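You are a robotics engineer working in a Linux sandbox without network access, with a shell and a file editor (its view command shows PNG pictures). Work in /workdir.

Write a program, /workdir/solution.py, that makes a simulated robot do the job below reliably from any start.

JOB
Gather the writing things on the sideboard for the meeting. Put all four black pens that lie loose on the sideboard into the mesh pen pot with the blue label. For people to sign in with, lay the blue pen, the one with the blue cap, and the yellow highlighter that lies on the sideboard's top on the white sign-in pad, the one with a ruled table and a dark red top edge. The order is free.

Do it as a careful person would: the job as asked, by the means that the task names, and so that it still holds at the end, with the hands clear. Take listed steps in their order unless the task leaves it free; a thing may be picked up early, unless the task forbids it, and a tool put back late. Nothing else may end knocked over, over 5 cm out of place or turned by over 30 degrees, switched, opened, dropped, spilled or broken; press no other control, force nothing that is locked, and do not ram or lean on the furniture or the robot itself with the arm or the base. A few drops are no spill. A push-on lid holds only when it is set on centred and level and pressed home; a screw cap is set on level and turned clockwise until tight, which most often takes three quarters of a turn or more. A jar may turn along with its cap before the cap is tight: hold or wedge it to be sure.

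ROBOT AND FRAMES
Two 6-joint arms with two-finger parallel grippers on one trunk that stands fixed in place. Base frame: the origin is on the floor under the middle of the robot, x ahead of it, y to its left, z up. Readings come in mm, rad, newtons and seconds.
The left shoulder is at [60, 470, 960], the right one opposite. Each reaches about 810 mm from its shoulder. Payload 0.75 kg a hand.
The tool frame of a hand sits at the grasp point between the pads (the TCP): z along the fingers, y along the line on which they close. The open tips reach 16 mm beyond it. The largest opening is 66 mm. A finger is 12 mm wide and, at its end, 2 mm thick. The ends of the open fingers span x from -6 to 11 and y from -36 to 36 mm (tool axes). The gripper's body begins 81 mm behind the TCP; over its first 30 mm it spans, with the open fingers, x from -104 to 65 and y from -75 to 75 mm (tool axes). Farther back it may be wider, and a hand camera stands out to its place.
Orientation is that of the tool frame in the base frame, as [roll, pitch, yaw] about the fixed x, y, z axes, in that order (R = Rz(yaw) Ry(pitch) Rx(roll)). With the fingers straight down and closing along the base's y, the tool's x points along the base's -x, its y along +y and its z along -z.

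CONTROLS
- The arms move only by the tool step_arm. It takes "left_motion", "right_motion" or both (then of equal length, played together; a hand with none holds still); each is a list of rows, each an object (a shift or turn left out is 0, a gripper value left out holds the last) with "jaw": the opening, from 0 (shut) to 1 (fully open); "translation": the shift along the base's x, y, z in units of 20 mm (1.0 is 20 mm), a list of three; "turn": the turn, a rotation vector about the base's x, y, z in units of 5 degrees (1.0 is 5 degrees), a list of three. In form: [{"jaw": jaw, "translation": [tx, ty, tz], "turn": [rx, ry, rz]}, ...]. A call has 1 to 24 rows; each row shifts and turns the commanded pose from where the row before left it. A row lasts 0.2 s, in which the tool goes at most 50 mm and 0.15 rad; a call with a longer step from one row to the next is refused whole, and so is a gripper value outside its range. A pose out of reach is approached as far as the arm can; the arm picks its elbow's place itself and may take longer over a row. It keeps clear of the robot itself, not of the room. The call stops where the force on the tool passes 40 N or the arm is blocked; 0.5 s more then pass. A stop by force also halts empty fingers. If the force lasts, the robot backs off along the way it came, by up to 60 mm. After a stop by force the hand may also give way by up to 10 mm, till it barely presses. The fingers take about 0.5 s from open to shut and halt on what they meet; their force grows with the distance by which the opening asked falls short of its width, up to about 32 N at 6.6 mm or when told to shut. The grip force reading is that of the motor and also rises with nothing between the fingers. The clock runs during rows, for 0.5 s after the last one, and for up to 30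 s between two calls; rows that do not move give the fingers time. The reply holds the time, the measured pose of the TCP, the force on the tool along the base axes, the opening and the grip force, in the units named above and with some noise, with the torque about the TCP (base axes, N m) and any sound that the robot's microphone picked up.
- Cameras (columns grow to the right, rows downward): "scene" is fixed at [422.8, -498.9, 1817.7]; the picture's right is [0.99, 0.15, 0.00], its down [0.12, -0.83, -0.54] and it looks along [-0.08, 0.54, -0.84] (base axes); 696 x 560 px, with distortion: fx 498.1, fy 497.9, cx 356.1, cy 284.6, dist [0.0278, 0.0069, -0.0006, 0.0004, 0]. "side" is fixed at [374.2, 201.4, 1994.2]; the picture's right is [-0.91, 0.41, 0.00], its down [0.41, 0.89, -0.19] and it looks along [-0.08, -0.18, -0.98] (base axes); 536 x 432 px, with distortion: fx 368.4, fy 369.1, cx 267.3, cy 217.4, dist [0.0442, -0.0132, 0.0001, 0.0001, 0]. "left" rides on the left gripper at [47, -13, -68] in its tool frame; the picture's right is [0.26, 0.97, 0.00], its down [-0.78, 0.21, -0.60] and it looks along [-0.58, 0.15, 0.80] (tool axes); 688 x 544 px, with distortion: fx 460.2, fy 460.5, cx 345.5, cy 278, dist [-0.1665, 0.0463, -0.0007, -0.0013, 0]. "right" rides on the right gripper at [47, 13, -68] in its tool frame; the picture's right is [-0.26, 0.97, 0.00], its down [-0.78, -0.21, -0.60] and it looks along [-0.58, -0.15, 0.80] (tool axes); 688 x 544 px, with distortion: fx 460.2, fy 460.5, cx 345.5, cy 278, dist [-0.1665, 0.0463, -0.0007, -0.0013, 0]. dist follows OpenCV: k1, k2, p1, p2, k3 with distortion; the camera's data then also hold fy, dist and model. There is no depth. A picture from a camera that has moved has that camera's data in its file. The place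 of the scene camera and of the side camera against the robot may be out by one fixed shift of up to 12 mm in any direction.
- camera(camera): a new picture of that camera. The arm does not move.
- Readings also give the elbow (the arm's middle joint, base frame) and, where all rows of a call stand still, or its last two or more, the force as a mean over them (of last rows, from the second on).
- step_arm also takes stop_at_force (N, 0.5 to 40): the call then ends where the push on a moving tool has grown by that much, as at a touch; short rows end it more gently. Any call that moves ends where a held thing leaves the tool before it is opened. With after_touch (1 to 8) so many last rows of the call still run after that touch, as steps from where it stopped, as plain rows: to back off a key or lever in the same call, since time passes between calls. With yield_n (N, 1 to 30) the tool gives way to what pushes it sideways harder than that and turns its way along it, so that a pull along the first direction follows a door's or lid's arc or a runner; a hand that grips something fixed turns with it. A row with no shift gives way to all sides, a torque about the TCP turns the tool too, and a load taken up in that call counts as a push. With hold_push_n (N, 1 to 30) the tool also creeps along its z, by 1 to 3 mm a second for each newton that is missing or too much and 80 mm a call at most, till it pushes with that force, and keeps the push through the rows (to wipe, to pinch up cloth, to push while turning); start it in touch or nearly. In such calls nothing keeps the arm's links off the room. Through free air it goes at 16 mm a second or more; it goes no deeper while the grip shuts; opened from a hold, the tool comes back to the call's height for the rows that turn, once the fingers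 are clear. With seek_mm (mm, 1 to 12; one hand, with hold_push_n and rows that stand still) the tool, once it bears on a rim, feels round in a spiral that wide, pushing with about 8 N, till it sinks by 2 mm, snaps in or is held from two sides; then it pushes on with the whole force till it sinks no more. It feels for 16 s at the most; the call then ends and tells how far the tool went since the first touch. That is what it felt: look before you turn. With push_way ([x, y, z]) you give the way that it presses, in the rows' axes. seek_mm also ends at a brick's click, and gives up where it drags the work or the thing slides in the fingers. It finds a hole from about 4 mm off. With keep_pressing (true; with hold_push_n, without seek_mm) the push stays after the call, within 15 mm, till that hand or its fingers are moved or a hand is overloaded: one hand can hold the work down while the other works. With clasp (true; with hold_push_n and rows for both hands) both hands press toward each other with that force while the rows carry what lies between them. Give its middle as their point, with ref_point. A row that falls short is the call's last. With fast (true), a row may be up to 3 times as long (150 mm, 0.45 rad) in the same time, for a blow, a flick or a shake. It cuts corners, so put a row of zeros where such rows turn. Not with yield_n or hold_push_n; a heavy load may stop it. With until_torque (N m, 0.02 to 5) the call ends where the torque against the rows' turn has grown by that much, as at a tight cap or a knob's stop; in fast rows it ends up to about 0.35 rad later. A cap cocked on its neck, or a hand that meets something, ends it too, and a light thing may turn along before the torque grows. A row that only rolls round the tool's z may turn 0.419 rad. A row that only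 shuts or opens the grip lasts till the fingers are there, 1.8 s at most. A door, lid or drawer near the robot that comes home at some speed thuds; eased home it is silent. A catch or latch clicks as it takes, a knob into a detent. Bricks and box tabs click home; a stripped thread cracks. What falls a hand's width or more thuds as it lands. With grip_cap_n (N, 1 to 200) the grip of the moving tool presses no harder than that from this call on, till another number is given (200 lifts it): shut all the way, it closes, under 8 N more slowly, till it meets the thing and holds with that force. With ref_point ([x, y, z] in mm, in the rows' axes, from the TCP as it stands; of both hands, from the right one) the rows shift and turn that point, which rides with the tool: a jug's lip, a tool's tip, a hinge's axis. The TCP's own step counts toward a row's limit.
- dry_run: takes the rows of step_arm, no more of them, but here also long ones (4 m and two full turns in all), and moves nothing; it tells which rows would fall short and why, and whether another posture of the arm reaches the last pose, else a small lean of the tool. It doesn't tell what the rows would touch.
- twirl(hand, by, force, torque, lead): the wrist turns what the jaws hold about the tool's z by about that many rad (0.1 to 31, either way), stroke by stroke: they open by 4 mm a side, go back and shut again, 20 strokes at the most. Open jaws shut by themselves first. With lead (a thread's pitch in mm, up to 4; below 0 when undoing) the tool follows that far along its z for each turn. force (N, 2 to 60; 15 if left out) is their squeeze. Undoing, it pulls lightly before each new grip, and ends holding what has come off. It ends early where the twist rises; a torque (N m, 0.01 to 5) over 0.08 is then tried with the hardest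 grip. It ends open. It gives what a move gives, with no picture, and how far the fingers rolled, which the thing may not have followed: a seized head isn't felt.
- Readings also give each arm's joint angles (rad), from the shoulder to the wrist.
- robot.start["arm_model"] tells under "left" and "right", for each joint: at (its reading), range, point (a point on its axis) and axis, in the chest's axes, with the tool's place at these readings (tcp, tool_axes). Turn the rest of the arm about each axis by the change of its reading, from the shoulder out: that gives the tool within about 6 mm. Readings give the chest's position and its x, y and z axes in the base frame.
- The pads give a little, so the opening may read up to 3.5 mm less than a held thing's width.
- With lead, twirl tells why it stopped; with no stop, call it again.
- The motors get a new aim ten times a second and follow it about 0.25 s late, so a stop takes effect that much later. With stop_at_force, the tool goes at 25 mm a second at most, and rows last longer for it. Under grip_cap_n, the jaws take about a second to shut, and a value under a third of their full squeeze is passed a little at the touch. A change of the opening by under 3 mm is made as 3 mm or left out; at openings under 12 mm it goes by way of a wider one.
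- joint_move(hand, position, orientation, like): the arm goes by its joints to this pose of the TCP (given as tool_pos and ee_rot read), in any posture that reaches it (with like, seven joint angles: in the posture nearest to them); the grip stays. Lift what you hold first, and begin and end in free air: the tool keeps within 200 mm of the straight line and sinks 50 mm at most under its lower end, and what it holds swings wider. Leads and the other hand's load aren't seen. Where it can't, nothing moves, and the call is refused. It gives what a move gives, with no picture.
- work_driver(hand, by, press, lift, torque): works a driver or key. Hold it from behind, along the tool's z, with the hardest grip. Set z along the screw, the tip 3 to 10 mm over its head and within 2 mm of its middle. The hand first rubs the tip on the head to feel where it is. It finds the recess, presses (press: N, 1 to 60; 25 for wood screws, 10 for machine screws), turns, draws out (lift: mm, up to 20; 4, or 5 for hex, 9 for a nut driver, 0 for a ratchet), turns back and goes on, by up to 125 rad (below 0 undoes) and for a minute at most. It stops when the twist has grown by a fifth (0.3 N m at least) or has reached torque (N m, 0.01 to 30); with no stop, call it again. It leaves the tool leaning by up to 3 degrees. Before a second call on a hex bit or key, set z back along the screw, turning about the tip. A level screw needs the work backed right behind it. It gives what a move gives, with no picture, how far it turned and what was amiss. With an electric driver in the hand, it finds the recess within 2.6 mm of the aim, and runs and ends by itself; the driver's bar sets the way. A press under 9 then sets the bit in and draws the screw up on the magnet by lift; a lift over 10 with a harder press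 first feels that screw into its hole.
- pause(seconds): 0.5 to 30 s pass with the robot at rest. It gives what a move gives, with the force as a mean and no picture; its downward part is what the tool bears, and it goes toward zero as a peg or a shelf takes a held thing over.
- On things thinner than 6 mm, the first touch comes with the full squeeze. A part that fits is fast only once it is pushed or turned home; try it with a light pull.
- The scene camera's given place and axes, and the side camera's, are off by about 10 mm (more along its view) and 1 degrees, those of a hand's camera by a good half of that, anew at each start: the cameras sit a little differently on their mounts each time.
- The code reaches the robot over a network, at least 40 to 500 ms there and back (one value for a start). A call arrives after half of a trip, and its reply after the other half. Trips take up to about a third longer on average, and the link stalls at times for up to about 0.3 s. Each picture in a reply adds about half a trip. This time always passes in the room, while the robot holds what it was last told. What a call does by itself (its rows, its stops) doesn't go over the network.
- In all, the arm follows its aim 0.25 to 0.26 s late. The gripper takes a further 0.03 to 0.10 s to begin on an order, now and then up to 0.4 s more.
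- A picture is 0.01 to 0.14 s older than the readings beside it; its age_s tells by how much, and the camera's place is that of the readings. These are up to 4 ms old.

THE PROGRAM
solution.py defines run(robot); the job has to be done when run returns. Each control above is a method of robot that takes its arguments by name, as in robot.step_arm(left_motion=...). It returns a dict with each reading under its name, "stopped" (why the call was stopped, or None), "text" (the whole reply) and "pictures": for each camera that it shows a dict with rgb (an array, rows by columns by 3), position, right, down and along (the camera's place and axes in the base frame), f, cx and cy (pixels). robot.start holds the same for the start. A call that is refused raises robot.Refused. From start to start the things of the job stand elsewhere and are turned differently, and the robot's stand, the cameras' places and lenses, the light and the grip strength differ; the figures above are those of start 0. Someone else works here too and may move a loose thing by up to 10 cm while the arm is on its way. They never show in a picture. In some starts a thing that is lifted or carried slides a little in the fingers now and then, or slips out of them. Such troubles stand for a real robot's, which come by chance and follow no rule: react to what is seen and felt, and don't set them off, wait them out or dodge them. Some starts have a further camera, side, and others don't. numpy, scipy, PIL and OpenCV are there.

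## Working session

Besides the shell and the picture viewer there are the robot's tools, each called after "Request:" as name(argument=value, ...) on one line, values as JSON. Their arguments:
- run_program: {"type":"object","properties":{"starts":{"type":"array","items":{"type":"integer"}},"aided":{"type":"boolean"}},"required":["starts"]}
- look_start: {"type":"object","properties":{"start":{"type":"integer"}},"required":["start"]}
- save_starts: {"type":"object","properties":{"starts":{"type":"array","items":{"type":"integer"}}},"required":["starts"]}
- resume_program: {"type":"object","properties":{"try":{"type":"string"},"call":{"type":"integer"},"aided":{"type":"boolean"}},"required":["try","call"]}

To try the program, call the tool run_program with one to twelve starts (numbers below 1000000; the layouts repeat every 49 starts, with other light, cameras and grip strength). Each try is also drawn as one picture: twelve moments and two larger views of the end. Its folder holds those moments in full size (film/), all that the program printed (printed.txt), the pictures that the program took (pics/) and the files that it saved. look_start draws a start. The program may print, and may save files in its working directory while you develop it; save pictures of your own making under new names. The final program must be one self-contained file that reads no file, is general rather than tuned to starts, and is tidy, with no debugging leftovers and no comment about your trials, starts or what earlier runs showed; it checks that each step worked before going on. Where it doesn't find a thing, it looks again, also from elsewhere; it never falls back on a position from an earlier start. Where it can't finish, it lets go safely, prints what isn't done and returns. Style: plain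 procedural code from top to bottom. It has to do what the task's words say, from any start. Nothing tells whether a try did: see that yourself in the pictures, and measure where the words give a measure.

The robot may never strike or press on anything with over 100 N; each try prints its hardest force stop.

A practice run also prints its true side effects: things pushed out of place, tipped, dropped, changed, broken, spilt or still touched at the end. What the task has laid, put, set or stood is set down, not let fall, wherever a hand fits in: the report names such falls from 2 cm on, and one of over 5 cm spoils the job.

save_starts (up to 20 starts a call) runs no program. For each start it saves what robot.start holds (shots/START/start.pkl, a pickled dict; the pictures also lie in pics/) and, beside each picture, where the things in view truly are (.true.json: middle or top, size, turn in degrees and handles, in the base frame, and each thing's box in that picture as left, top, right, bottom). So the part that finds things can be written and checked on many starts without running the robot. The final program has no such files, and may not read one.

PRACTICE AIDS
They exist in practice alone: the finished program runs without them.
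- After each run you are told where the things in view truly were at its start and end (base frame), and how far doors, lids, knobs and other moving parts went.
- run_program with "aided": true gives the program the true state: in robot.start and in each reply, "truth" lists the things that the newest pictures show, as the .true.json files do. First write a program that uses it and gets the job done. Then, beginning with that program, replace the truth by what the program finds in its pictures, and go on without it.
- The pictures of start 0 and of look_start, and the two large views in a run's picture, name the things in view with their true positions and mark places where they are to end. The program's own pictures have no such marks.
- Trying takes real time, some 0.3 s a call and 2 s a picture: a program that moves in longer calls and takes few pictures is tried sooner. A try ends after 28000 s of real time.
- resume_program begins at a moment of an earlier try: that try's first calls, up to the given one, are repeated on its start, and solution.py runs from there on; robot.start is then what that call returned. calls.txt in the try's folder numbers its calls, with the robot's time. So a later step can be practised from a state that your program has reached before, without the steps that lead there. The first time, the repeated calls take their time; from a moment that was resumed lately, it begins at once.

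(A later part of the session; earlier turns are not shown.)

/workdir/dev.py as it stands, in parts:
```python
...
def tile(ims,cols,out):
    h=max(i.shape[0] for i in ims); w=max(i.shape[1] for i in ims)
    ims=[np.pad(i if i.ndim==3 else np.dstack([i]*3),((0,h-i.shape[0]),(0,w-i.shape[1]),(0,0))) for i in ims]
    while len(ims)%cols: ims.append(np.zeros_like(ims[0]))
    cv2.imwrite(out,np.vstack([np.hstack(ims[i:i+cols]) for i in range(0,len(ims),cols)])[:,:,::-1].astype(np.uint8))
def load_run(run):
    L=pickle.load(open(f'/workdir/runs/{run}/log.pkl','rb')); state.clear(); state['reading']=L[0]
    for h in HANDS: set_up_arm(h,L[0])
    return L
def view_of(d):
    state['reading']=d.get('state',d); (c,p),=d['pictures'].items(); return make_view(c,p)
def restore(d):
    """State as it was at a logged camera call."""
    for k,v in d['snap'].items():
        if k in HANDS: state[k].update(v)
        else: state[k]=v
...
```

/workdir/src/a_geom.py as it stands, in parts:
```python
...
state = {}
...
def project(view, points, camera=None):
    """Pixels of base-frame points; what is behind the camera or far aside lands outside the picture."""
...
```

Request:
run_program(starts=[51,52,54,55,57,60,62,63], aided=false)

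```text
start 51: the program ran to its end; ended at 357 s after 195 calls; force stops 0; side effects: none; picture: runs/013_start51/film.png
truly, at the start (base frame, mm): gel pen middle [530.0, -276.0, 905.0], turned 88.0 degrees; blue-labelled pen pot middle [447.0, -403.0, 949.0], turned -99.0 degrees; gel pen middle [519.0, -261.0, 905.0], turned 90.0 degrees; gel pen middle [499.0, -237.0, 905.0], turned 90.0 degrees; gel pen middle [513.0, -225.0, 905.0], turned 91.0 degrees; gel pen middle [447.0, 47.0, 905.0], turned -90.0 degrees; sign-in pad middle [560.0, -71.0, 904.0], turned -90.0 degrees; highlighter middle [441.0, 347.0, 908.0], turned -90.0 degrees; highlighter cap middle [393.0, 347.0, 909.0], turned -90.0 degrees; start key middle [562.0, 551.0, 919.0], slid to -0.0 (shut 0.0, open 2.0); second key middle [562.0, 570.0, 919.0], slid to -0.0 (shut 0.0, open 2.0); minute key middle [562.0, 589.0, 919.0], slid to -0.0 (shut 0.0, open 2.0); digital timer middle [570.0, 570.0, 909.0], turned -90.0 degrees; pen cap middle [384.0, 47.0, 906.0], turned -90.0 degrees; pen cap middle [561.0, -237.0, 906.0], turned 90.0 degrees; pen cap middle [575.0, -224.0, 906.0], turned 91.0 degrees
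truly, at the end (base frame, mm): gel pen middle [464.0, -424.0, 978.0], turned -79.0 degrees; blue-labelled pen pot middle [447.0, -403.0, 949.0], turned -99.0 degrees; gel pen middle [455.0, -405.0, 973.0], turned 137.0 degrees; gel pen middle [469.0, -404.0, 975.0], turned -101.0 degrees; gel pen middle [448.0, -423.0, 972.0], turned -114.0 degrees; gel pen middle [565.0, -109.0, 913.0], turned -90.0 degrees; sign-in pad middle [560.0, -71.0, 904.0], turned -90.0 degrees; highlighter middle [511.0, -38.0, 916.0], turned -120.0 degrees; pen cap middle [422.0, -400.0, 921.0], turned -114.0 degrees; pen cap middle [431.0, -382.0, 921.0], turned 137.0 degrees; pen cap middle [438.0, -396.0, 921.0], turned -101.0 degrees; printed paper slip middle [467.0, -558.0, 881.0], its own corners [[450.0, -533.0, 880.0], [450.0, -583.0, 880.0], [484.0, -583.0, 880.0], [484.0, -533.0, 880.0]], 100% lying open; guest sign middle [627.0, -401.0, 1029.0], turned -90.0 degrees; chair sign middle [627.0, -401.0, 1014.0], turned -90.0 degrees; observer sign middle [627.0, -401.0, 998.0], turned -90.0 degrees; staff sign middle [627.0, -401.0, 983.0], turned -90.0 degrees
truly, parts that move: start key slides from 0 (shut) to 2 (open) mm: -0 at the start, -0 to -0 on the way, -0 at the end; second key slides from 0 (shut) to 2 (open) mm: -0 at the start, -0 to -0 on the way, -0 at the end; minute key slides from 0 (shut) to 2 (open) mm: -0 at the start, -0 to -0 on the way, -0 at the end; left drawer slides from 0 (shut) to 230 (open) mm: 36 at the start, 36 to 36 on the way, 36 at the end; middle drawer slides from 0 (shut) to 230 (open) mm: 0 at the start, 0 to 0 on the way, 0 at the end
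The job is done.

start 52: the program ran to its end; ended at 364 s after 202 calls; force stops 0; side effects: none; picture: runs/013_start52/film.png
truly, at the start (base frame, mm): gel pen middle [530.0, -276.0, 905.0], turned 88.0 degrees; blue-labelled pen pot middle [454.0, -394.0, 949.0], turned 93.0 degrees; gel pen middle [519.0, -261.0, 905.0], turned 90.0 degrees; gel pen middle [499.0, -237.0, 905.0], turned 90.0 degrees; gel pen middle [513.0, -225.0, 905.0], turned 91.0 degrees; gel pen middle [447.0, 47.0, 905.0], turned -90.0 degrees; sign-in pad middle [560.0, -71.0, 904.0], turned -90.0 degrees; highlighter middle [441.0, 347.0, 908.0], turned -90.0 degrees; highlighter cap middle [393.0, 347.0, 909.0], turned -90.0 degrees; start key middle [562.0, 551.0, 919.0], slid to -0.0 (shut 0.0, open 2.0); second key middle [562.0, 570.0, 919.0], slid to -0.0 (shut 0.0, open 2.0); minute key middle [562.0, 589.0, 919.0], slid to -0.0 (shut 0.0, open 2.0); digital timer middle [570.0, 570.0, 909.0], turned -90.0 degrees; pen cap middle [384.0, 47.0, 906.0], turned -90.0 degrees; pen cap middle [561.0, -237.0, 906.0], turned 90.0 degrees; pen cap middle [575.0, -224.0, 906.0], turned 91.0 degrees
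truly, at the end (base frame, mm): gel pen middle [467.0, -411.0, 972.0], turned 11.0 degrees; blue-labelled pen pot middle [456.0, -396.0, 949.0], turned 93.0 degrees; gel pen middle [468.0, -398.0, 972.0], turned -139.0 degrees; gel pen middle [461.0, -420.0, 973.0], turned -35.0 degrees; gel pen middle [476.0, -390.0, 971.0], turned 164.0 degrees; gel pen middle [567.0, -131.0, 913.0], turned -90.0 degrees; sign-in pad middle [560.0, -71.0, 904.0], turned -90.0 degrees; highlighter middle [511.0, -50.0, 916.0], turned -135.0 degrees; pen cap middle [431.0, -408.0, 921.0], turned -35.0 degrees; pen cap middle [436.0, -397.0, 920.0], turned 11.0 degrees; pen cap middle [438.0, -380.0, 921.0], turned -139.0 degrees; pen cap middle [447.0, -370.0, 920.0], turned 164.0 degrees; printed paper slip middle [467.0, -558.0, 881.0], its own corners [[450.0, -533.0, 880.0], [450.0, -583.0, 880.0], [484.0, -583.0, 880.0], [484.0, -533.0, 880.0]], 100% lying open
truly, parts that move: start key slides from 0 (shut) to 2 (open) mm: -0 at the start, -0 to -0 on the way, -0 at the end; second key slides from 0 (shut) to 2 (open) mm: -0 at the start, -0 to -0 on the way, -0 at the end; minute key slides from 0 (shut) to 2 (open) mm: -0 at the start, -0 to -0 on the way, -0 at the end; left drawer slides from 0 (shut) to 230 (open) mm: 36 at the start, 36 to 36 on the way, 36 at the end; middle drawer slides from 0 (shut) to 230 (open) mm: 0 at the start, 0 to 0 on the way, 0 at the end
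The job is done.

start 54: the program ran to its end; ended at 451 s after 231 calls; force stops 0; side effects: none; picture: runs/013_start54/film.png
truly, at the start (base frame, mm): gel pen middle [480.0, -326.0, 905.0], turned 88.0 degrees; blue-labelled pen pot middle [400.0, -412.0, 949.0], turned -47.0 degrees; gel pen middle [469.0, -311.0, 905.0], turned 90.0 degrees; gel pen middle [449.0, -287.0, 905.0], turned 90.0 degrees; gel pen middle [463.0, -275.0, 905.0], turned 91.0 degrees; gel pen middle [397.0, -3.0, 905.0], turned -90.0 degrees; sign-in pad middle [510.0, -121.0, 904.0], turned -90.0 degrees; highlighter middle [391.0, 297.0, 908.0], turned -90.0 degrees; highlighter cap middle [343.0, 297.0, 909.0], turned -90.0 degrees; start key middle [512.0, 501.0, 919.0], slid to -0.0 (shut 0.0, open 2.0); second key middle [512.0, 520.0, 919.0], slid to -0.0 (shut 0.0, open 2.0); minute key middle [512.0, 538.0, 919.0], slid to -0.0 (shut 0.0, open 2.0); digital timer middle [520.0, 520.0, 909.0], turned -90.0 degrees; pen cap middle [334.0, -3.0, 906.0], turned -90.0 degrees; pen cap middle [511.0, -287.0, 906.0], turned 90.0 degrees; pen cap middle [614.0, -250.0, 1015.0], turned -92.0 degrees
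truly, at the end (base frame, mm): gel pen middle [417.0, -426.0, 973.0], turned -57.0 degrees; blue-labelled pen pot middle [400.0, -412.0, 949.0], turned -47.0 degrees; gel pen middle [417.0, -400.0, 972.0], turned -87.0 degrees; gel pen middle [414.0, -416.0, 976.0], turned -110.0 degrees; gel pen middle [426.0, -412.0, 978.0], turned 176.0 degrees; gel pen middle [516.0, -181.0, 913.0], turned -90.0 degrees; sign-in pad middle [511.0, -119.0, 904.0], turned -90.0 degrees; highlighter middle [489.0, -101.0, 916.0], turned -135.0 degrees; pen cap middle [383.0, -427.0, 921.0], turned -57.0 degrees; pen cap middle [387.0, -405.0, 921.0], turned -110.0 degrees; pen cap middle [382.0, -392.0, 921.0], turned -87.0 degrees; pen cap middle [401.0, -405.0, 921.0], turned 176.0 degrees; guest sign middle [577.0, -451.0, 1029.0], turned -90.0 degrees; chair sign middle [577.0, -451.0, 1014.0], turned -90.0 degrees; observer sign middle [577.0, -451.0, 998.0], turned -90.0 degrees; printed paper slip middle [417.0, -608.0, 881.0], its own corners [[400.0, -583.0, 880.0], [400.0, -633.0, 880.0], [434.0, -633.0, 880.0], [434.0, -583.0, 880.0]], 100% lying open
truly, parts that move: start key slides from 0 (shut) to 2 (open) mm: -0 at the start, -0 to -0 on the way, -0 at the end; second key slides from 0 (shut) to 2 (open) mm: -0 at the start, -0 to -0 on the way, -0 at the end; minute key slides from 0 (shut) to 2 (open) mm: -0 at the start, -0 to -0 on the way, -0 at the end; left drawer slides from 0 (shut) to 230 (open) mm: 36 at the start, 36 to 36 on the way, 36 at the end; middle drawer slides from 0 (shut) to 230 (open) mm: 0 at the start, 0 to 0 on the way, 0 at the end
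The job is done.

start 55: the program ran to its end; ended at 367 s after 175 calls; force stops 0; side effects: none; picture: runs/013_start55/film.png
truly, at the start (base frame, mm): gel pen middle [530.0, -276.0, 905.0], turned 88.0 degrees; blue-labelled pen pot middle [456.0, -403.0, 949.0], turned 30.0 degrees; gel pen middle [519.0, -261.0, 905.0], turned 90.0 degrees; gel pen middle [499.0, -237.0, 905.0], turned 90.0 degrees; gel pen middle [513.0, -225.0, 905.0], turned 91.0 degrees; gel pen middle [447.0, 47.0, 905.0], turned -90.0 degrees; sign-in pad middle [560.0, -71.0, 904.0], turned -90.0 degrees; highlighter middle [441.0, 347.0, 908.0], turned -90.0 degrees; highlighter cap middle [393.0, 347.0, 909.0], turned -90.0 degrees; start key middle [562.0, 551.0, 919.0], slid to -0.0 (shut 0.0, open 2.0); second key middle [562.0, 570.0, 919.0], slid to -0.0 (shut 0.0, open 2.0); minute key middle [562.0, 588.0, 919.0], slid to -0.0 (shut 0.0, open 2.0); digital timer middle [570.0, 570.0, 909.0], turned -90.0 degrees; pen cap middle [561.0, -237.0, 906.0], turned 90.0 degrees; pen cap middle [384.0, 47.0, 906.0], turned -90.0 degrees; pen cap middle [575.0, -224.0, 906.0], turned 91.0 degrees
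truly, at the end (base frame, mm): gel pen middle [463.0, -408.0, 971.0], turned -155.0 degrees; blue-labelled pen pot middle [454.0, -402.0, 949.0], turned 31.0 degrees; gel pen middle [476.0, -399.0, 975.0], turned -142.0 degrees; gel pen middle [433.0, -402.0, 972.0], turned -124.0 degrees; gel pen middle [461.0, -418.0, 971.0], turned -100.0 degrees; gel pen middle [565.0, -109.0, 913.0], turned -90.0 degrees; sign-in pad middle [560.0, -72.0, 904.0], turned -90.0 degrees; highlighter middle [515.0, -37.0, 916.0], turned -120.0 degrees; pen cap middle [428.0, -401.0, 921.0], turned -100.0 degrees; pen cap middle [432.0, -390.0, 921.0], turned -155.0 degrees; pen cap middle [445.0, -400.0, 921.0], turned -142.0 degrees; pen cap middle [455.0, -374.0, 920.0], turned -124.0 degrees; printed paper slip middle [467.0, -558.0, 881.0], its own corners [[450.0, -533.0, 880.0], [450.0, -583.0, 880.0], [484.0, -583.0, 880.0], [484.0, -533.0, 880.0]], 100% lying open; guest sign middle [627.0, -401.0, 1029.0], turned -90.0 degrees; start key middle [562.0, 551.0, 919.0], slid to -0.0 (shut 0.0, open 2.0); chair sign middle [627.0, -401.0, 1014.0], turned -90.0 degrees
truly, parts that move: start key slides from 0 (shut) to 2 (open) mm: -0 at the start, -0 to -0 on the way, -0 at the end; second key slides from 0 (shut) to 2 (open) mm: -0 at the start, -0 to -0 on the way, -0 at the end; minute key slides from 0 (shut) to 2 (open) mm: -0 at the start, -0 to -0 on the way, -0 at the end; middle drawer slides from 0 (shut) to 230 (open) mm: 0 at the start, 0 to 0 on the way, 0 at the end
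The job is done.

start 57: the program ran to its end; ended at 458 s after 230 calls; force stops 0; side effects: none; picture: runs/013_start57/film.png
truly, at the start (base frame, mm): gel pen middle [530.0, -276.0, 905.0], turned 88.0 degrees; blue-labelled pen pot middle [446.0, -360.0, 949.0], turned -77.0 degrees; gel pen middle [519.0, -261.0, 905.0], turned 90.0 degrees; gel pen middle [499.0, -237.0, 905.0], turned 90.0 degrees; gel pen middle [513.0, -225.0, 905.0], turned 91.0 degrees; gel pen middle [447.0, 47.0, 905.0], turned -90.0 degrees; sign-in pad middle [560.0, -71.0, 904.0], turned -90.0 degrees; highlighter middle [441.0, 347.0, 908.0], turned -90.0 degrees; highlighter cap middle [393.0, 347.0, 909.0], turned -90.0 degrees; start key middle [562.0, 551.0, 919.0], slid to -0.0 (shut 0.0, open 2.0); second key middle [562.0, 570.0, 919.0], slid to -0.0 (shut 0.0, open 2.0); minute key middle [562.0, 588.0, 919.0], slid to -0.0 (shut 0.0, open 2.0); digital timer middle [570.0, 570.0, 909.0], turned -90.0 degrees; pen cap middle [561.0, -237.0, 906.0], turned 90.0 degrees; pen cap middle [384.0, 47.0, 906.0], turned -90.0 degrees; pen cap middle [575.0, -224.0, 906.0], turned 91.0 degrees
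truly, at the end (base frame, mm): gel pen middle [455.0, -355.0, 970.0], turned -74.0 degrees; blue-labelled pen pot middle [442.0, -358.0, 949.0], turned -77.0 degrees; gel pen middle [465.0, -366.0, 975.0], turned -152.0 degrees; gel pen middle [416.0, -339.0, 982.0], turned -68.0 degrees; gel pen middle [452.0, -341.0, 971.0], turned -56.0 degrees; gel pen middle [565.0, -107.0, 913.0], turned -90.0 degrees; sign-in pad middle [562.0, -68.0, 904.0], turned -91.0 degrees; highlighter middle [512.0, -37.0, 916.0], turned -120.0 degrees; pen cap middle [419.0, -368.0, 921.0], turned -74.0 degrees; pen cap middle [417.0, -351.0, 921.0], turned -56.0 degrees; pen cap middle [416.0, -340.0, 920.0], turned -68.0 degrees; pen cap middle [443.0, -345.0, 921.0], turned -152.0 degrees; printed paper slip middle [467.0, -558.0, 881.0], its own corners [[450.0, -533.0, 880.0], [450.0, -583.0, 880.0], [484.0, -583.0, 880.0], [484.0, -533.0, 880.0]], 100% lying open; guest sign middle [627.0, -401.0, 1029.0], turned -90.0 degrees; chair sign middle [627.0, -401.0, 1014.0], turned -90.0 degrees
truly, parts that move: start key slides from 0 (shut) to 2 (open) mm: -0 at the start, -0 to -0 on the way, -0 at the end; second key slides from 0 (shut) to 2 (open) mm: -0 at the start, -0 to -0 on the way, -0 at the end; minute key slides from 0 (shut) to 2 (open) mm: -0 at the start, -0 to -0 on the way, -0 at the end; left drawer slides from 0 (shut) to 230 (open) mm: 36 at the start, 36 to 36 on the way, 36 at the end; middle drawer slides from 0 (shut) to 230 (open) mm: 0 at the start, 0 to 0 on the way, 0 at the end
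The job is done.

start 60: the program ran to its end; ended at 398 s after 212 calls; force stops 0; side effects: none; picture: runs/013_start60/film.png
truly, at the start (base frame, mm): gel pen middle [580.0, -326.0, 905.0], turned 88.0 degrees; blue-labelled pen pot middle [511.0, -438.0, 949.0], turned -76.0 degrees; gel pen middle [569.0, -311.0, 905.0], turned 90.0 degrees; gel pen middle [549.0, -287.0, 905.0], turned 90.0 degrees; gel pen middle [563.0, -275.0, 905.0], turned 91.0 degrees; gel pen middle [497.0, -3.0, 905.0], turned -90.0 degrees; sign-in pad middle [610.0, -121.0, 904.0], turned -90.0 degrees; highlighter middle [491.0, 297.0, 908.0], turned -90.0 degrees; highlighter cap middle [443.0, 297.0, 909.0], turned -90.0 degrees; start key middle [612.0, 501.0, 919.0], slid to -0.0 (shut 0.0, open 2.0); second key middle [612.0, 520.0, 919.0], slid to -0.0 (shut 0.0, open 2.0); minute key middle [612.0, 538.0, 919.0], slid to -0.0 (shut 0.0, open 2.0); digital timer middle [620.0, 520.0, 909.0], turned -90.0 degrees; pen cap middle [611.0, -287.0, 906.0], turned 90.0 degrees; pen cap middle [434.0, -3.0, 906.0], turned -90.0 degrees; pen cap middle [625.0, -274.0, 906.0], turned 91.0 degrees
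truly, at the end (base frame, mm): gel pen middle [520.0, -412.0, 970.0], turned 143.0 degrees; blue-labelled pen pot middle [520.0, -426.0, 949.0], turned -83.0 degrees; gel pen middle [527.0, -441.0, 970.0], turned -65.0 degrees; gel pen middle [536.0, -416.0, 971.0], turned -121.0 degrees; gel pen middle [520.0, -437.0, 976.0], turned -170.0 degrees; gel pen middle [614.0, -167.0, 913.0], turned -90.0 degrees; sign-in pad middle [611.0, -119.0, 904.0], turned -90.0 degrees; highlighter middle [525.0, -87.0, 916.0], turned -134.0 degrees; pen cap middle [493.0, -429.0, 921.0], turned -170.0 degrees; pen cap middle [501.0, -408.0, 921.0], turned -121.0 degrees; pen cap middle [513.0, -448.0, 920.0], turned 143.0 degrees; pen cap middle [532.0, -405.0, 920.0], turned -65.0 degrees; printed paper slip middle [517.0, -608.0, 881.0], its own corners [[500.0, -583.0, 880.0], [500.0, -633.0, 880.0], [534.0, -633.0, 880.0], [534.0, -583.0, 880.0]], 100% lying open
truly, parts that move: start key slides from 0 (shut) to 2 (open) mm: -0 at the start, -0 to -0 on the way, -0 at the end; second key slides from 0 (shut) to 2 (open) mm: -0 at the start, -0 to -0 on the way, -0 at the end; minute key slides from 0 (shut) to 2 (open) mm: -0 at the start, -0 to -0 on the way, -0 at the end; left drawer slides from 0 (shut) to 230 (open) mm: 36 at the start, 36 to 36 on the way, 36 at the end; middle drawer slides from 0 (shut) to 230 (open) mm: 0 at the start, 0 to 0 on the way, 0 at the end
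The job is done.

start 62: the program ran to its end; ended at 383 s after 215 calls; force stops 0; side effects: none; picture: runs/013_start62/film.png
truly, at the start (base frame, mm): gel pen middle [530.0, -276.0, 905.0], turned 88.0 degrees; blue-labelled pen pot middle [463.0, -375.0, 949.0], turned 169.0 degrees; gel pen middle [519.0, -261.0, 905.0], turned 90.0 degrees; gel pen middle [499.0, -237.0, 905.0], turned 90.0 degrees; gel pen middle [513.0, -225.0, 905.0], turned 91.0 degrees; gel pen middle [447.0, 47.0, 905.0], turned -90.0 degrees; sign-in pad middle [560.0, -71.0, 904.0], turned -90.0 degrees; highlighter middle [441.0, 347.0, 908.0], turned -90.0 degrees; highlighter cap middle [393.0, 347.0, 909.0], turned -90.0 degrees; guest sign middle [627.0, -401.0, 1029.0], turned -90.0 degrees; start key middle [562.0, 551.0, 919.0], slid to -0.0 (shut 0.0, open 2.0); pen cap middle [561.0, -237.0, 906.0], turned 90.0 degrees; chair sign middle [627.0, -401.0, 1014.0], turned -90.0 degrees; second key middle [562.0, 570.0, 919.0], slid to -0.0 (shut 0.0, open 2.0); minute key middle [562.0, 589.0, 919.0], slid to -0.0 (shut 0.0, open 2.0); observer sign middle [627.0, -401.0, 998.0], turned -90.0 degrees
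truly, at the end (base frame, mm): gel pen middle [462.0, -399.0, 974.0], turned -61.0 degrees; blue-labelled pen pot middle [463.0, -375.0, 949.0], turned 169.0 degrees; gel pen middle [481.0, -379.0, 971.0], turned -85.0 degrees; gel pen middle [469.0, -381.0, 973.0], turned -74.0 degrees; gel pen middle [473.0, -396.0, 975.0], turned -106.0 degrees; gel pen middle [564.0, -106.0, 913.0], turned -90.0 degrees; sign-in pad middle [560.0, -72.0, 904.0], turned -90.0 degrees; highlighter middle [514.0, -39.0, 916.0], turned -120.0 degrees; pen cap middle [436.0, -380.0, 921.0], turned -61.0 degrees; pen cap middle [440.0, -364.0, 921.0], turned -74.0 degrees; pen cap middle [449.0, -378.0, 921.0], turned -106.0 degrees; pen cap middle [458.0, -350.0, 920.0], turned -85.0 degrees; printed paper slip middle [467.0, -558.0, 881.0], its own corners [[450.0, -533.0, 880.0], [450.0, -583.0, 880.0], [484.0, -583.0, 880.0], [484.0, -533.0, 880.0]], 100% lying open; guest sign middle [627.0, -401.0, 1029.0], turned -90.0 degrees; chair sign middle [627.0, -401.0, 1014.0], turned -90.0 degrees; observer sign middle [627.0, -401.0, 998.0], turned -90.0 degrees
truly, parts that move: start key slides from 0 (shut) to 2 (open) mm: -0 at the start, -0 to -0 on the way, -0 at the end; second key slides from 0 (shut) to 2 (open) mm: -0 at the start, -0 to -0 on the way, -0 at the end; minute key slides from 0 (shut) to 2 (open) mm: -0 at the start, -0 to -0 on the way, -0 at the end; left drawer slides from 0 (shut) to 230 (open) mm: 36 at the start, 36 to 36 on the way, 36 at the end; middle drawer slides from 0 (shut) to 230 (open) mm: 0 at the start, 0 to 0 on the way, 0 at the end
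The job is done.

start 63: the program ran to its end; ended at 388 s after 214 calls; force stops 0; side effects: none; picture: runs/013_start63/film.png
truly, at the start (base frame, mm): gel pen middle [480.0, -326.0, 905.0], turned 88.0 degrees; blue-labelled pen pot middle [401.0, -422.0, 949.0], turned 49.0 degrees; gel pen middle [469.0, -311.0, 905.0], turned 90.0 degrees; gel pen middle [449.0, -287.0, 905.0], turned 90.0 degrees; gel pen middle [463.0, -275.0, 905.0], turned 91.0 degrees; gel pen middle [397.0, -3.0, 905.0], turned -90.0 degrees; sign-in pad middle [510.0, -121.0, 904.0], turned -90.0 degrees; highlighter middle [391.0, 297.0, 908.0], turned -90.0 degrees; highlighter cap middle [343.0, 297.0, 909.0], turned -90.0 degrees; start key middle [512.0, 501.0, 919.0], slid to -0.0 (shut 0.0, open 2.0); second key middle [512.0, 520.0, 919.0], slid to -0.0 (shut 0.0, open 2.0); minute key middle [512.0, 538.0, 919.0], slid to -0.0 (shut 0.0, open 2.0); digital timer middle [520.0, 520.0, 909.0], turned -90.0 degrees; guest sign middle [577.0, -451.0, 1029.0], turned -90.0 degrees; chair sign middle [577.0, -451.0, 1014.0], turned -90.0 degrees; pen cap middle [511.0, -287.0, 906.0], turned 90.0 degrees
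truly, at the end (base frame, mm): gel pen middle [415.0, -427.0, 970.0], turned -147.0 degrees; blue-labelled pen pot middle [402.0, -422.0, 949.0], turned 49.0 degrees; gel pen middle [422.0, -403.0, 976.0], turned -127.0 degrees; gel pen middle [409.0, -420.0, 974.0], turned -90.0 degrees; gel pen middle [415.0, -411.0, 973.0], turned -118.0 degrees; gel pen middle [463.0, -162.0, 913.0], turned -120.0 degrees; sign-in pad middle [511.0, -119.0, 904.0], turned -90.0 degrees; highlighter middle [486.0, -115.0, 916.0], turned -135.0 degrees; pen cap middle [378.0, -430.0, 920.0], turned -147.0 degrees; pen cap middle [377.0, -414.0, 921.0], turned -90.0 degrees; pen cap middle [382.0, -404.0, 921.0], turned -118.0 degrees; pen cap middle [394.0, -397.0, 921.0], turned -127.0 degrees; guest sign middle [577.0, -451.0, 1029.0], turned -90.0 degrees; printed paper slip middle [417.0, -608.0, 881.0], its own corners [[400.0, -583.0, 880.0], [400.0, -633.0, 880.0], [434.0, -633.0, 880.0], [434.0, -583.0, 880.0]], 100% lying open; chair sign middle [577.0, -451.0, 1014.0], turned -90.0 degrees; start key middle [512.0, 501.0, 919.0], slid to -0.0 (shut 0.0, open 2.0)
truly, parts that move: start key slides from 0 (shut) to 2 (open) mm: -0 at the start, -0 to -0 on the way, -0 at the end; second key slides from 0 (shut) to 2 (open) mm: -0 at the start, -0 to -0 on the way, -0 at the end; minute key slides from 0 (shut) to 2 (open) mm: -0 at the start, -0 to -0 on the way, -0 at the end; left drawer slides from 0 (shut) to 230 (open) mm: 36 at the start, 36 to 36 on the way, 36 at the end; middle drawer slides from 0 (shut) to 230 (open) mm: 0 at the start, 0 to 0 on the way, 0 at the end
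The job is done.
```

```bash
cd /workdir; for r in runs/013_*; do echo "== $r"; grep "PRINT\|   !" $r/out.txt; done; grep -v "   move\|   jaw" runs/013_start60/out.txt | cut -c1-220
```

```text
== runs/013_start51
[195 t357] PRINT The job is done.
== runs/013_start52
[202 t364] PRINT The job is done.
== runs/013_start54
[231 t451] PRINT The job is done.
== runs/013_start55
[175 t367] PRINT The job is done.
== runs/013_start57
[230 t458] PRINT The job is done.
== runs/013_start60
[212 t398] PRINT The job is done.
== runs/013_start62
[215 t383] PRINT The job is done.
== runs/013_start63
[214 t388] PRINT The job is done.
[17 t27] CALIBRATED left None 7 [  0.01  -0.    -0.01  -0.06   0.02   0.01 -18.41 -14.12  -1.31   0.18   1.43   0.95   2.6    2.67   0.49   0.    -0.01  -0.01]
[32 t58] CALIBRATED right None 7 [ -0.01  -0.     0.01   0.02  -0.02  -0.08 -31.65 -27.86   1.58   1.96   4.47   3.73   0.4    4.59   0.89  -0.01  -0.     0.01]
[35 t68] POTS [array([-100., -316.]), array([ 144., -148.])]
[37 t73]    pots [(array([-100., -316.]), False), (array([ 144., -148.]), False)]
[37 t73]   notice left highl 1.00 [-119.4  421.     8. ] 0 known 1
[39 t76]    pots [(array([-100., -316.]), False), (array([ 144., -148.]), False)]
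[39 t76]   notice left  known 1
[41 t81]    pots [(array([-100., -316.]), False), (array([ 144., -148.]), False)]
[41 t81]   notice left  known 1
[44 t91]    pots [(array([-100., -316.]), False), (array([ 144., -148.]), False)]
[44 t91]   notice right blue  0.99 [-111.5  118.8    4.7] -180 known 2
[46 t95]    pots [(array([-100., -316.]), False), (array([ 144., -148.]), True)]
[46 t95]   notice right  known 2
[48 t98]    pots [(array([-100., -316.]), False), (array([ 144., -148.]), True)]
[48 t98]   notice right black 0.92 [ -39.6 -191.7    4.7] 0|black 0.89 [ -59.6 -167.8    4.7] 1|black 0.83 [ -45.6 -156.2    4.7] 0|black 0.56 [ -29.3 -206.5    4.7] -2 known 6
[48 t98] PLAN ('right', 'black 0.92 [ -39.6 -191.7    4.7] 0', 'pad', 'black 0.92 [-74.5 -84.   12.7] 0', 0.58, 70, array([ 0.,  8., -7.]))
[50 t103]    pots [(array([-100., -316.]), False), (array([ 144., -148.]), True)]
[50 t103]   notice right black 0.93 [ -39.5 -191.7    4.7] 0|black 0.92 [ -59.4 -167.9    4.7] 1|black 0.87 [ -45.8 -156.5    4.7] 1|black 0.65 [ -28.7 -206.5    4.7] -2 known 6
[67 t128]    pots [(array([-100., -316.]), False), (array([ 144., -148.]), True)]
[67 t128]   notice right black 0.82 [-74.9 -82.2  12.7] -0 known 6
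[67 t128] PLAN ('right', 'black 0.65 [ -28.7 -206.5    4.7] -2', 'pad', 'black 0.65 [-74.5 -48.   12.7] 0', 0.37, 108, array([ 0., 22., -7.]))
[69 t132]    pots [(array([-100., -316.]), False), (array([ 144., -148.]), True)]
[69 t132]   notice right black 0.95 [ -60.  -168.5    4.7] 1|black 0.86 [ -46.5 -156.9    4.7] 1|black 0.53 [ -29.3 -207.     4.7] -2 known 6
[86 t158]    pots [(array([-100., -316.]), False), (array([ 144., -148.]), True)]
[86 t158]   notice right black 0.82 [-74.4 -79.9  12.7] 1|black 0.61 [-74.4 -46.2  12.7] -0 known 6
[86 t158] PLAN ('right', 'black 0.82 [-74.4 -79.9  12.7] 1', 'pot', 'black 0.82 [ -90.4 -306.1   85.3] 165', 0.95, 24, array([ 0., 35.,  0.]))
[89 t166]    pots [(array([-100., -316.]), False), (array([ 144., -148.]), True)]
[89 t166]   notice right black 0.89 [-75.2 -80.5  12.7] -0|black 0.66 [-75.3 -46.5  12.7] -1 known 6
[99 t184]    pots [(array([-100., -316.]), True), (array([ 144., -148.]), True)]
[104 t193] PLAN ('right', 'black 0.66 [-75.3 -46.5  12.7] -1', 'pot', 'black 0.66 [-100.2 -329.7   85.3] 150', 0.9, 24, array([ 0., 35.,  0.]))
[108 t202]    pots [(array([-100., -316.]), False), (array([ 144., -148.]), True)]
[108 t202]   notice right black 0.69 [-75.8 -44.1  12.7] 3 known 5
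[120 t223]    pots [(array([-100., -316.]), True), (array([ 144., -148.]), True)]
[125 t231] PLAN ('right', 'black 0.95 [ -60.  -168.5    4.7] 1', 'pot', 'black 0.95 [ -93.5 -317.7   85.3] 165', 0.83, 24, array([ 0., 35.,  0.]))
[129 t240]    pots [(array([-100., -316.]), False), (array([ 144., -148.]), True)]
[129 t240]   notice right black 0.87 [ -47.3 -155.8    4.7] 1|black 0.85 [ -61.  -167.4    4.7] 1 known 4
[141 t262]    pots [(array([-100., -316.]), True), (array([ 144., -148.]), True)]
[146 t271] PLAN ('right', 'black 0.87 [ -47.3 -155.8    4.7] 1', 'pot', 'black 0.87 [ -93.5 -317.7   85.3] 165', 0.94, 24, array([ 0., 35.,  0.]))
[150 t280]    pots [(array([-100., -316.]), False), (array([ 144., -148.]), True)]
[150 t280]   notice right black 0.89 [ -45.8 -155.9    4.7] -1 known 3
[162 t301]    pots [(array([-100., -316.]), True), (array([ 144., -148.]), True)]
[167 t309] PLAN ('left', 'highl 1.00 [-119.4  421.     8. ] 0', 'pad', 'highl 1.00 [-85.  36.  16.] -45', -0.12, 49, array([ 0., 45.,  0.]))
[171 t322]    pots [(array([-100., -316.]), False), (array([ 144., -148.]), False)]
[171 t322]   notice left highl 1.00 [-115.8  422.1    8. ] 0 known 2
[186 t346]    pots [(array([-100., -316.]), False), (array([ 144., -148.]), False)]
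[186 t346]   notice left highl 1.00 [-80.7  33.2  16. ] -44|blue  0.99 [-112.   118.6    4.7] 179 known 2
[186 t346] PLAN ('right', 'blue  0.99 [-112.   118.6    4.7] 179', 'pad', 'blue  0.99 [  6.5 -48.   12.7] -180', 0.63, 70, array([180.,  38.,   0.]))
[189 t358]    pots [(array([-100., -316.]), False), (array([ 144., -148.]), False)]
[189 t358]   notice right blue  1.00 [-111.5  118.8    4.7] 180 known 2
[207 t385]    pots [(array([-100., -316.]), False), (array([ 144., -148.]), True)]
[207 t385]   notice right blue  1.14 [  6.  -46.5  12.7] 179 known 2
[207 t385] PLAN None
[209 t388]    pots [(array([-100., -316.]), False), (array([ 144., -148.]), True)]
[209 t388]   notice right  known 2
[211 t392]    pots [(array([-100., -316.]), False), (array([ 144., -148.]), True)]
[211 t392]   notice right highl 1.00 [-84.   35.9  16. ] -44|blue  1.02 [  6.6 -45.6  12.7] 180 known 2
[211 t392] PLAN None
[212 t398] PRINT The job is done.
```

View /workdir/runs/013_start60/film.png

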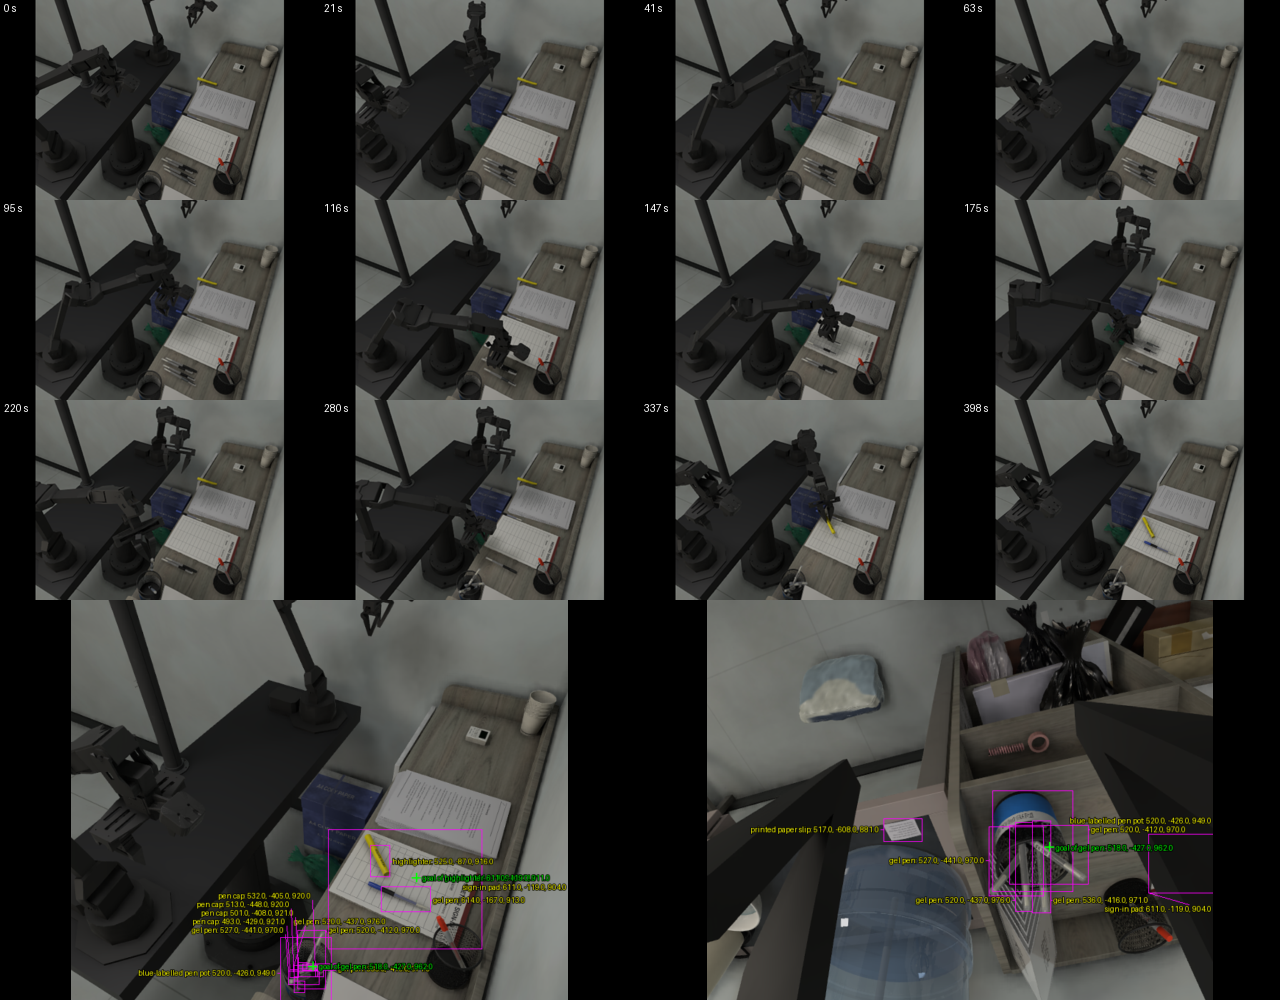

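```bash
cd /workdir && grep "^\[\(9[89]\|10[0-4]\|12[0-5]\|14[1-6]\|16[1-9]\) " runs/013_start60/out.txt | cut -c1-200; ls runs/013_start60/ runs/013_start60/film; cat t24.py
```

```text
[98 t184]    move right [ -79.7 -309.   247. ] err [1.5 1.9 3. ] dq [  1   5 -16   7   6  -2] F [ 7  2 -1] open 8.1
[99 t184]    pots [(array([-100., -316.]), True), (array([ 144., -148.]), True)]
[100 t186]    move right [ -84.4 -307.8  194. ] err [-0.2  0.3  0.2] dq [ 0  0 -2  4  3 -5] F [16  3  5] open 8.1
[101 t188]    move right [ -87.9 -306.8  154. ] err [-0.2  0.7 -3. ] dq [-1  3  5  6 -5 -5] F [2 2 6] open 8.1
[102 t189]    move right [ -89.7 -306.3  134. ] err [-0.3 -0.2 -1.4] dq [ 0  1  3  0 -2  1] F [ 3 -1  7] open 8.1
[103 t191]    jaw right 30 30.1 0.1
[104 t193]    move right [-108.9 -301.1  184.4] err [0.9 0.  2.4] dq [-2  1 -8  5  4 -8] F [ 1 -2 -8] open 30.1
[104 t193] PLAN ('right', 'black 0.66 [-75.3 -46.5  12.7] -1', 'pot', 'black 0.66 [-100.2 -329.7   85.3] 150', 0.9, 24, array([ 0., 35.,  0.]))
[120 t223]    pots [(array([-100., -316.]), True), (array([ 144., -148.]), True)]
[121 t225]    move right [ -94.8 -332.9  194. ] err [-0.3  1.3  1.1] dq [ 3  0 -5  2  6  1] F [15  3  5] open 8.4
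[122 t227]    move right [ -97.9 -331.   154. ] err [ 0.3  0.2 -1.8] dq [ 0  3  2 -1 -3  1] F [2 0 7] open 8.4
[123 t228]    move right [ -99.5 -330.1  134. ] err [ 1.  -0.7 -2.2] dq [-3  5  1  0 -6 -2] F [2 0 8] open 8.4
[124 t229]    jaw right 30 30.4 0.0
[125 t231]    move right [-115.1 -321.1  184. ] err [1.5 1.2 0.5] dq [ 1  4 -6  1  0  6] F [ 0 -2 -9] open 30.4
[125 t231] PLAN ('right', 'black 0.95 [ -60.  -168.5    4.7] 1', 'pot', 'black 0.95 [ -93.5 -317.7   85.3] 165', 0.83, 24, array([ 0., 35.,  0.]))
[141 t262]    pots [(array([-100., -316.]), True), (array([ 144., -148.]), True)]
[142 t264]    move right [ -87.5 -319.4  194. ] err [-0.   0.9  1.8] dq [ 2  1 -9  3 10 -1] F [15  3  6] open 8.4
[143 t266]    move right [ -91.  -318.4  154. ] err [2.5 1.8 5. ] dq [  5  -2  -6 -10  -9   4] F [ 8  1 13] open 8.4
[144 t267]    move right [ -92.8 -317.9  134. ] err [-0.6  0.1 -2.6] dq [ 1  2  4 -3 -1  5] F [1 2 7] open 8.4
[145 t269]    jaw right 30 30.4 0.1
[146 t271]    move right [-112.1 -312.8  182.7] err [-2.3  0.2  0.4] dq [ 2 -8  9 -1 -2  1] F [ 0 -2 -8] open 30.4
[146 t271] PLAN ('right', 'black 0.87 [ -47.3 -155.8    4.7] 1', 'pot', 'black 0.87 [ -93.5 -317.7   85.3] 165', 0.94, 24, array([ 0., 35.,  0.]))
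[161 t301]    move right [ -82.8 -320.6  247. ] err [ 0.8 -0.2 -0.4] dq [-3  2 -1  5 -3 -2] F [16  4 10] open 8.4
[162 t301]    pots [(array([-100., -316.]), True), (array([ 144., -148.]), True)]
[163 t303]    move right [ -87.5 -319.4  194. ] err [ 0.8 -0.4  1.4] dq [ 0  1 -4 -4  0 -1] F [15  3  7] open 8.4
[164 t305]    move right [ -91.  -318.4  154. ] err [ 1.3 -0.6 -2.8] dq [-2  9 -4  3  3 -2] F [ 1 -1  7] open 8.4
[165 t306]    move right [ -92.8 -317.9  134. ] err [ 0.1 -0.2 -0.3] dq [-2  1 -1  7  0 -8] F [8 1 6] open 8.4
[166 t307]    jaw right 30 30.4 0.1
[167 t309]    move right [-111.4 -313.2  186.7] err [-0.8  0.3  1.8] dq [ 1 -2 -5  4  8 -5] F [ 0 -1 -9] open 30.4
[167 t309] PLAN ('left', 'highl 1.00 [-119.4  421.     8. ] 0', 'pad', 'highl 1.00 [-85.  36.  16.] -45', -0.12, 49, array([ 0., 45.,  0.]))
[169 t319]    move right [-356.  -326.   299.9] err [0.1 1.4 0.8] dq [ 7  2 -4  0  2  3] F [ 0  0 -9] open 65.4
runs/013_start60/:
calls.txt
film
film.png
log.pkl
out.txt
pics
printed.txt
solution.py

runs/013_start60/film:
00_0s.png
01_21s.png
02_41s.png
03_63s.png
04_95s.png
05_116s.png
06_147s.png
07_175s.png
08_220s.png
09_280s.png
10_337s.png
11_398s.png
from dev import *
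import sys
run,cam,k0,k1,cols,sc=sys.argv[1],sys.argv[2],int(sys.argv[3]),int(sys.argv[4]),int(sys.argv[5]),float(sys.argv[6])
L=pickle.load(open(f'runs/{run}/log.pkl','rb')); ims=[]
for i,d in enumerate(L):
    if d['call']=='camera' and cam in ('all',d['kw']['camera']) and k0<=i<=k1:
        im=d['pictures'][d['kw']['camera']]['rgb']; im=np.clip(im*(150/np.percentile(im,80)),0,255).astype(np.uint8)
        im=cv2.resize(im,None,fx=sc,fy=sc,interpolation=cv2.INTER_AREA); cv2.putText(im,str(i),(4,16),0,0.6,(255,255,0),2); ims.append(im)
tile(ims,cols,'v/a.png')
```

```bash
cd /workdir && cat > t55.py <<'E'
from dev import *
ims=[]
for run in sys.argv[1:]:
    L=load_run(run); n=0
    for i,d in enumerate(L):
        if d['call']=='camera' and d['kw']['camera']=='left' and d['snap']['pots'] and d['state']['right_finger_force']>15:
            restore(d); v=view_of(d); c=project(v,(*state['pots'][0]['at'],state['table']+110)).astype(int)
            im=cv2.getRectSubPix(v['rgb'],(150,270),(float(c[0]),float(c[1])))
            im=np.clip(im*(170/np.percentile(im,90)),0,255).astype(np.uint8)
            im=cv2.resize(im,None,fx=2,fy=2,interpolation=cv2.INTER_CUBIC); cv2.putText(im,f'{run[9:]}:{i}',(4,16),0,0.6,(255,255,0),2); ims.append(im); n+=1
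tile(ims,4,'v/a.png')
E
python t55.py 013_start60 013_start57
```

```text
(no output)
```

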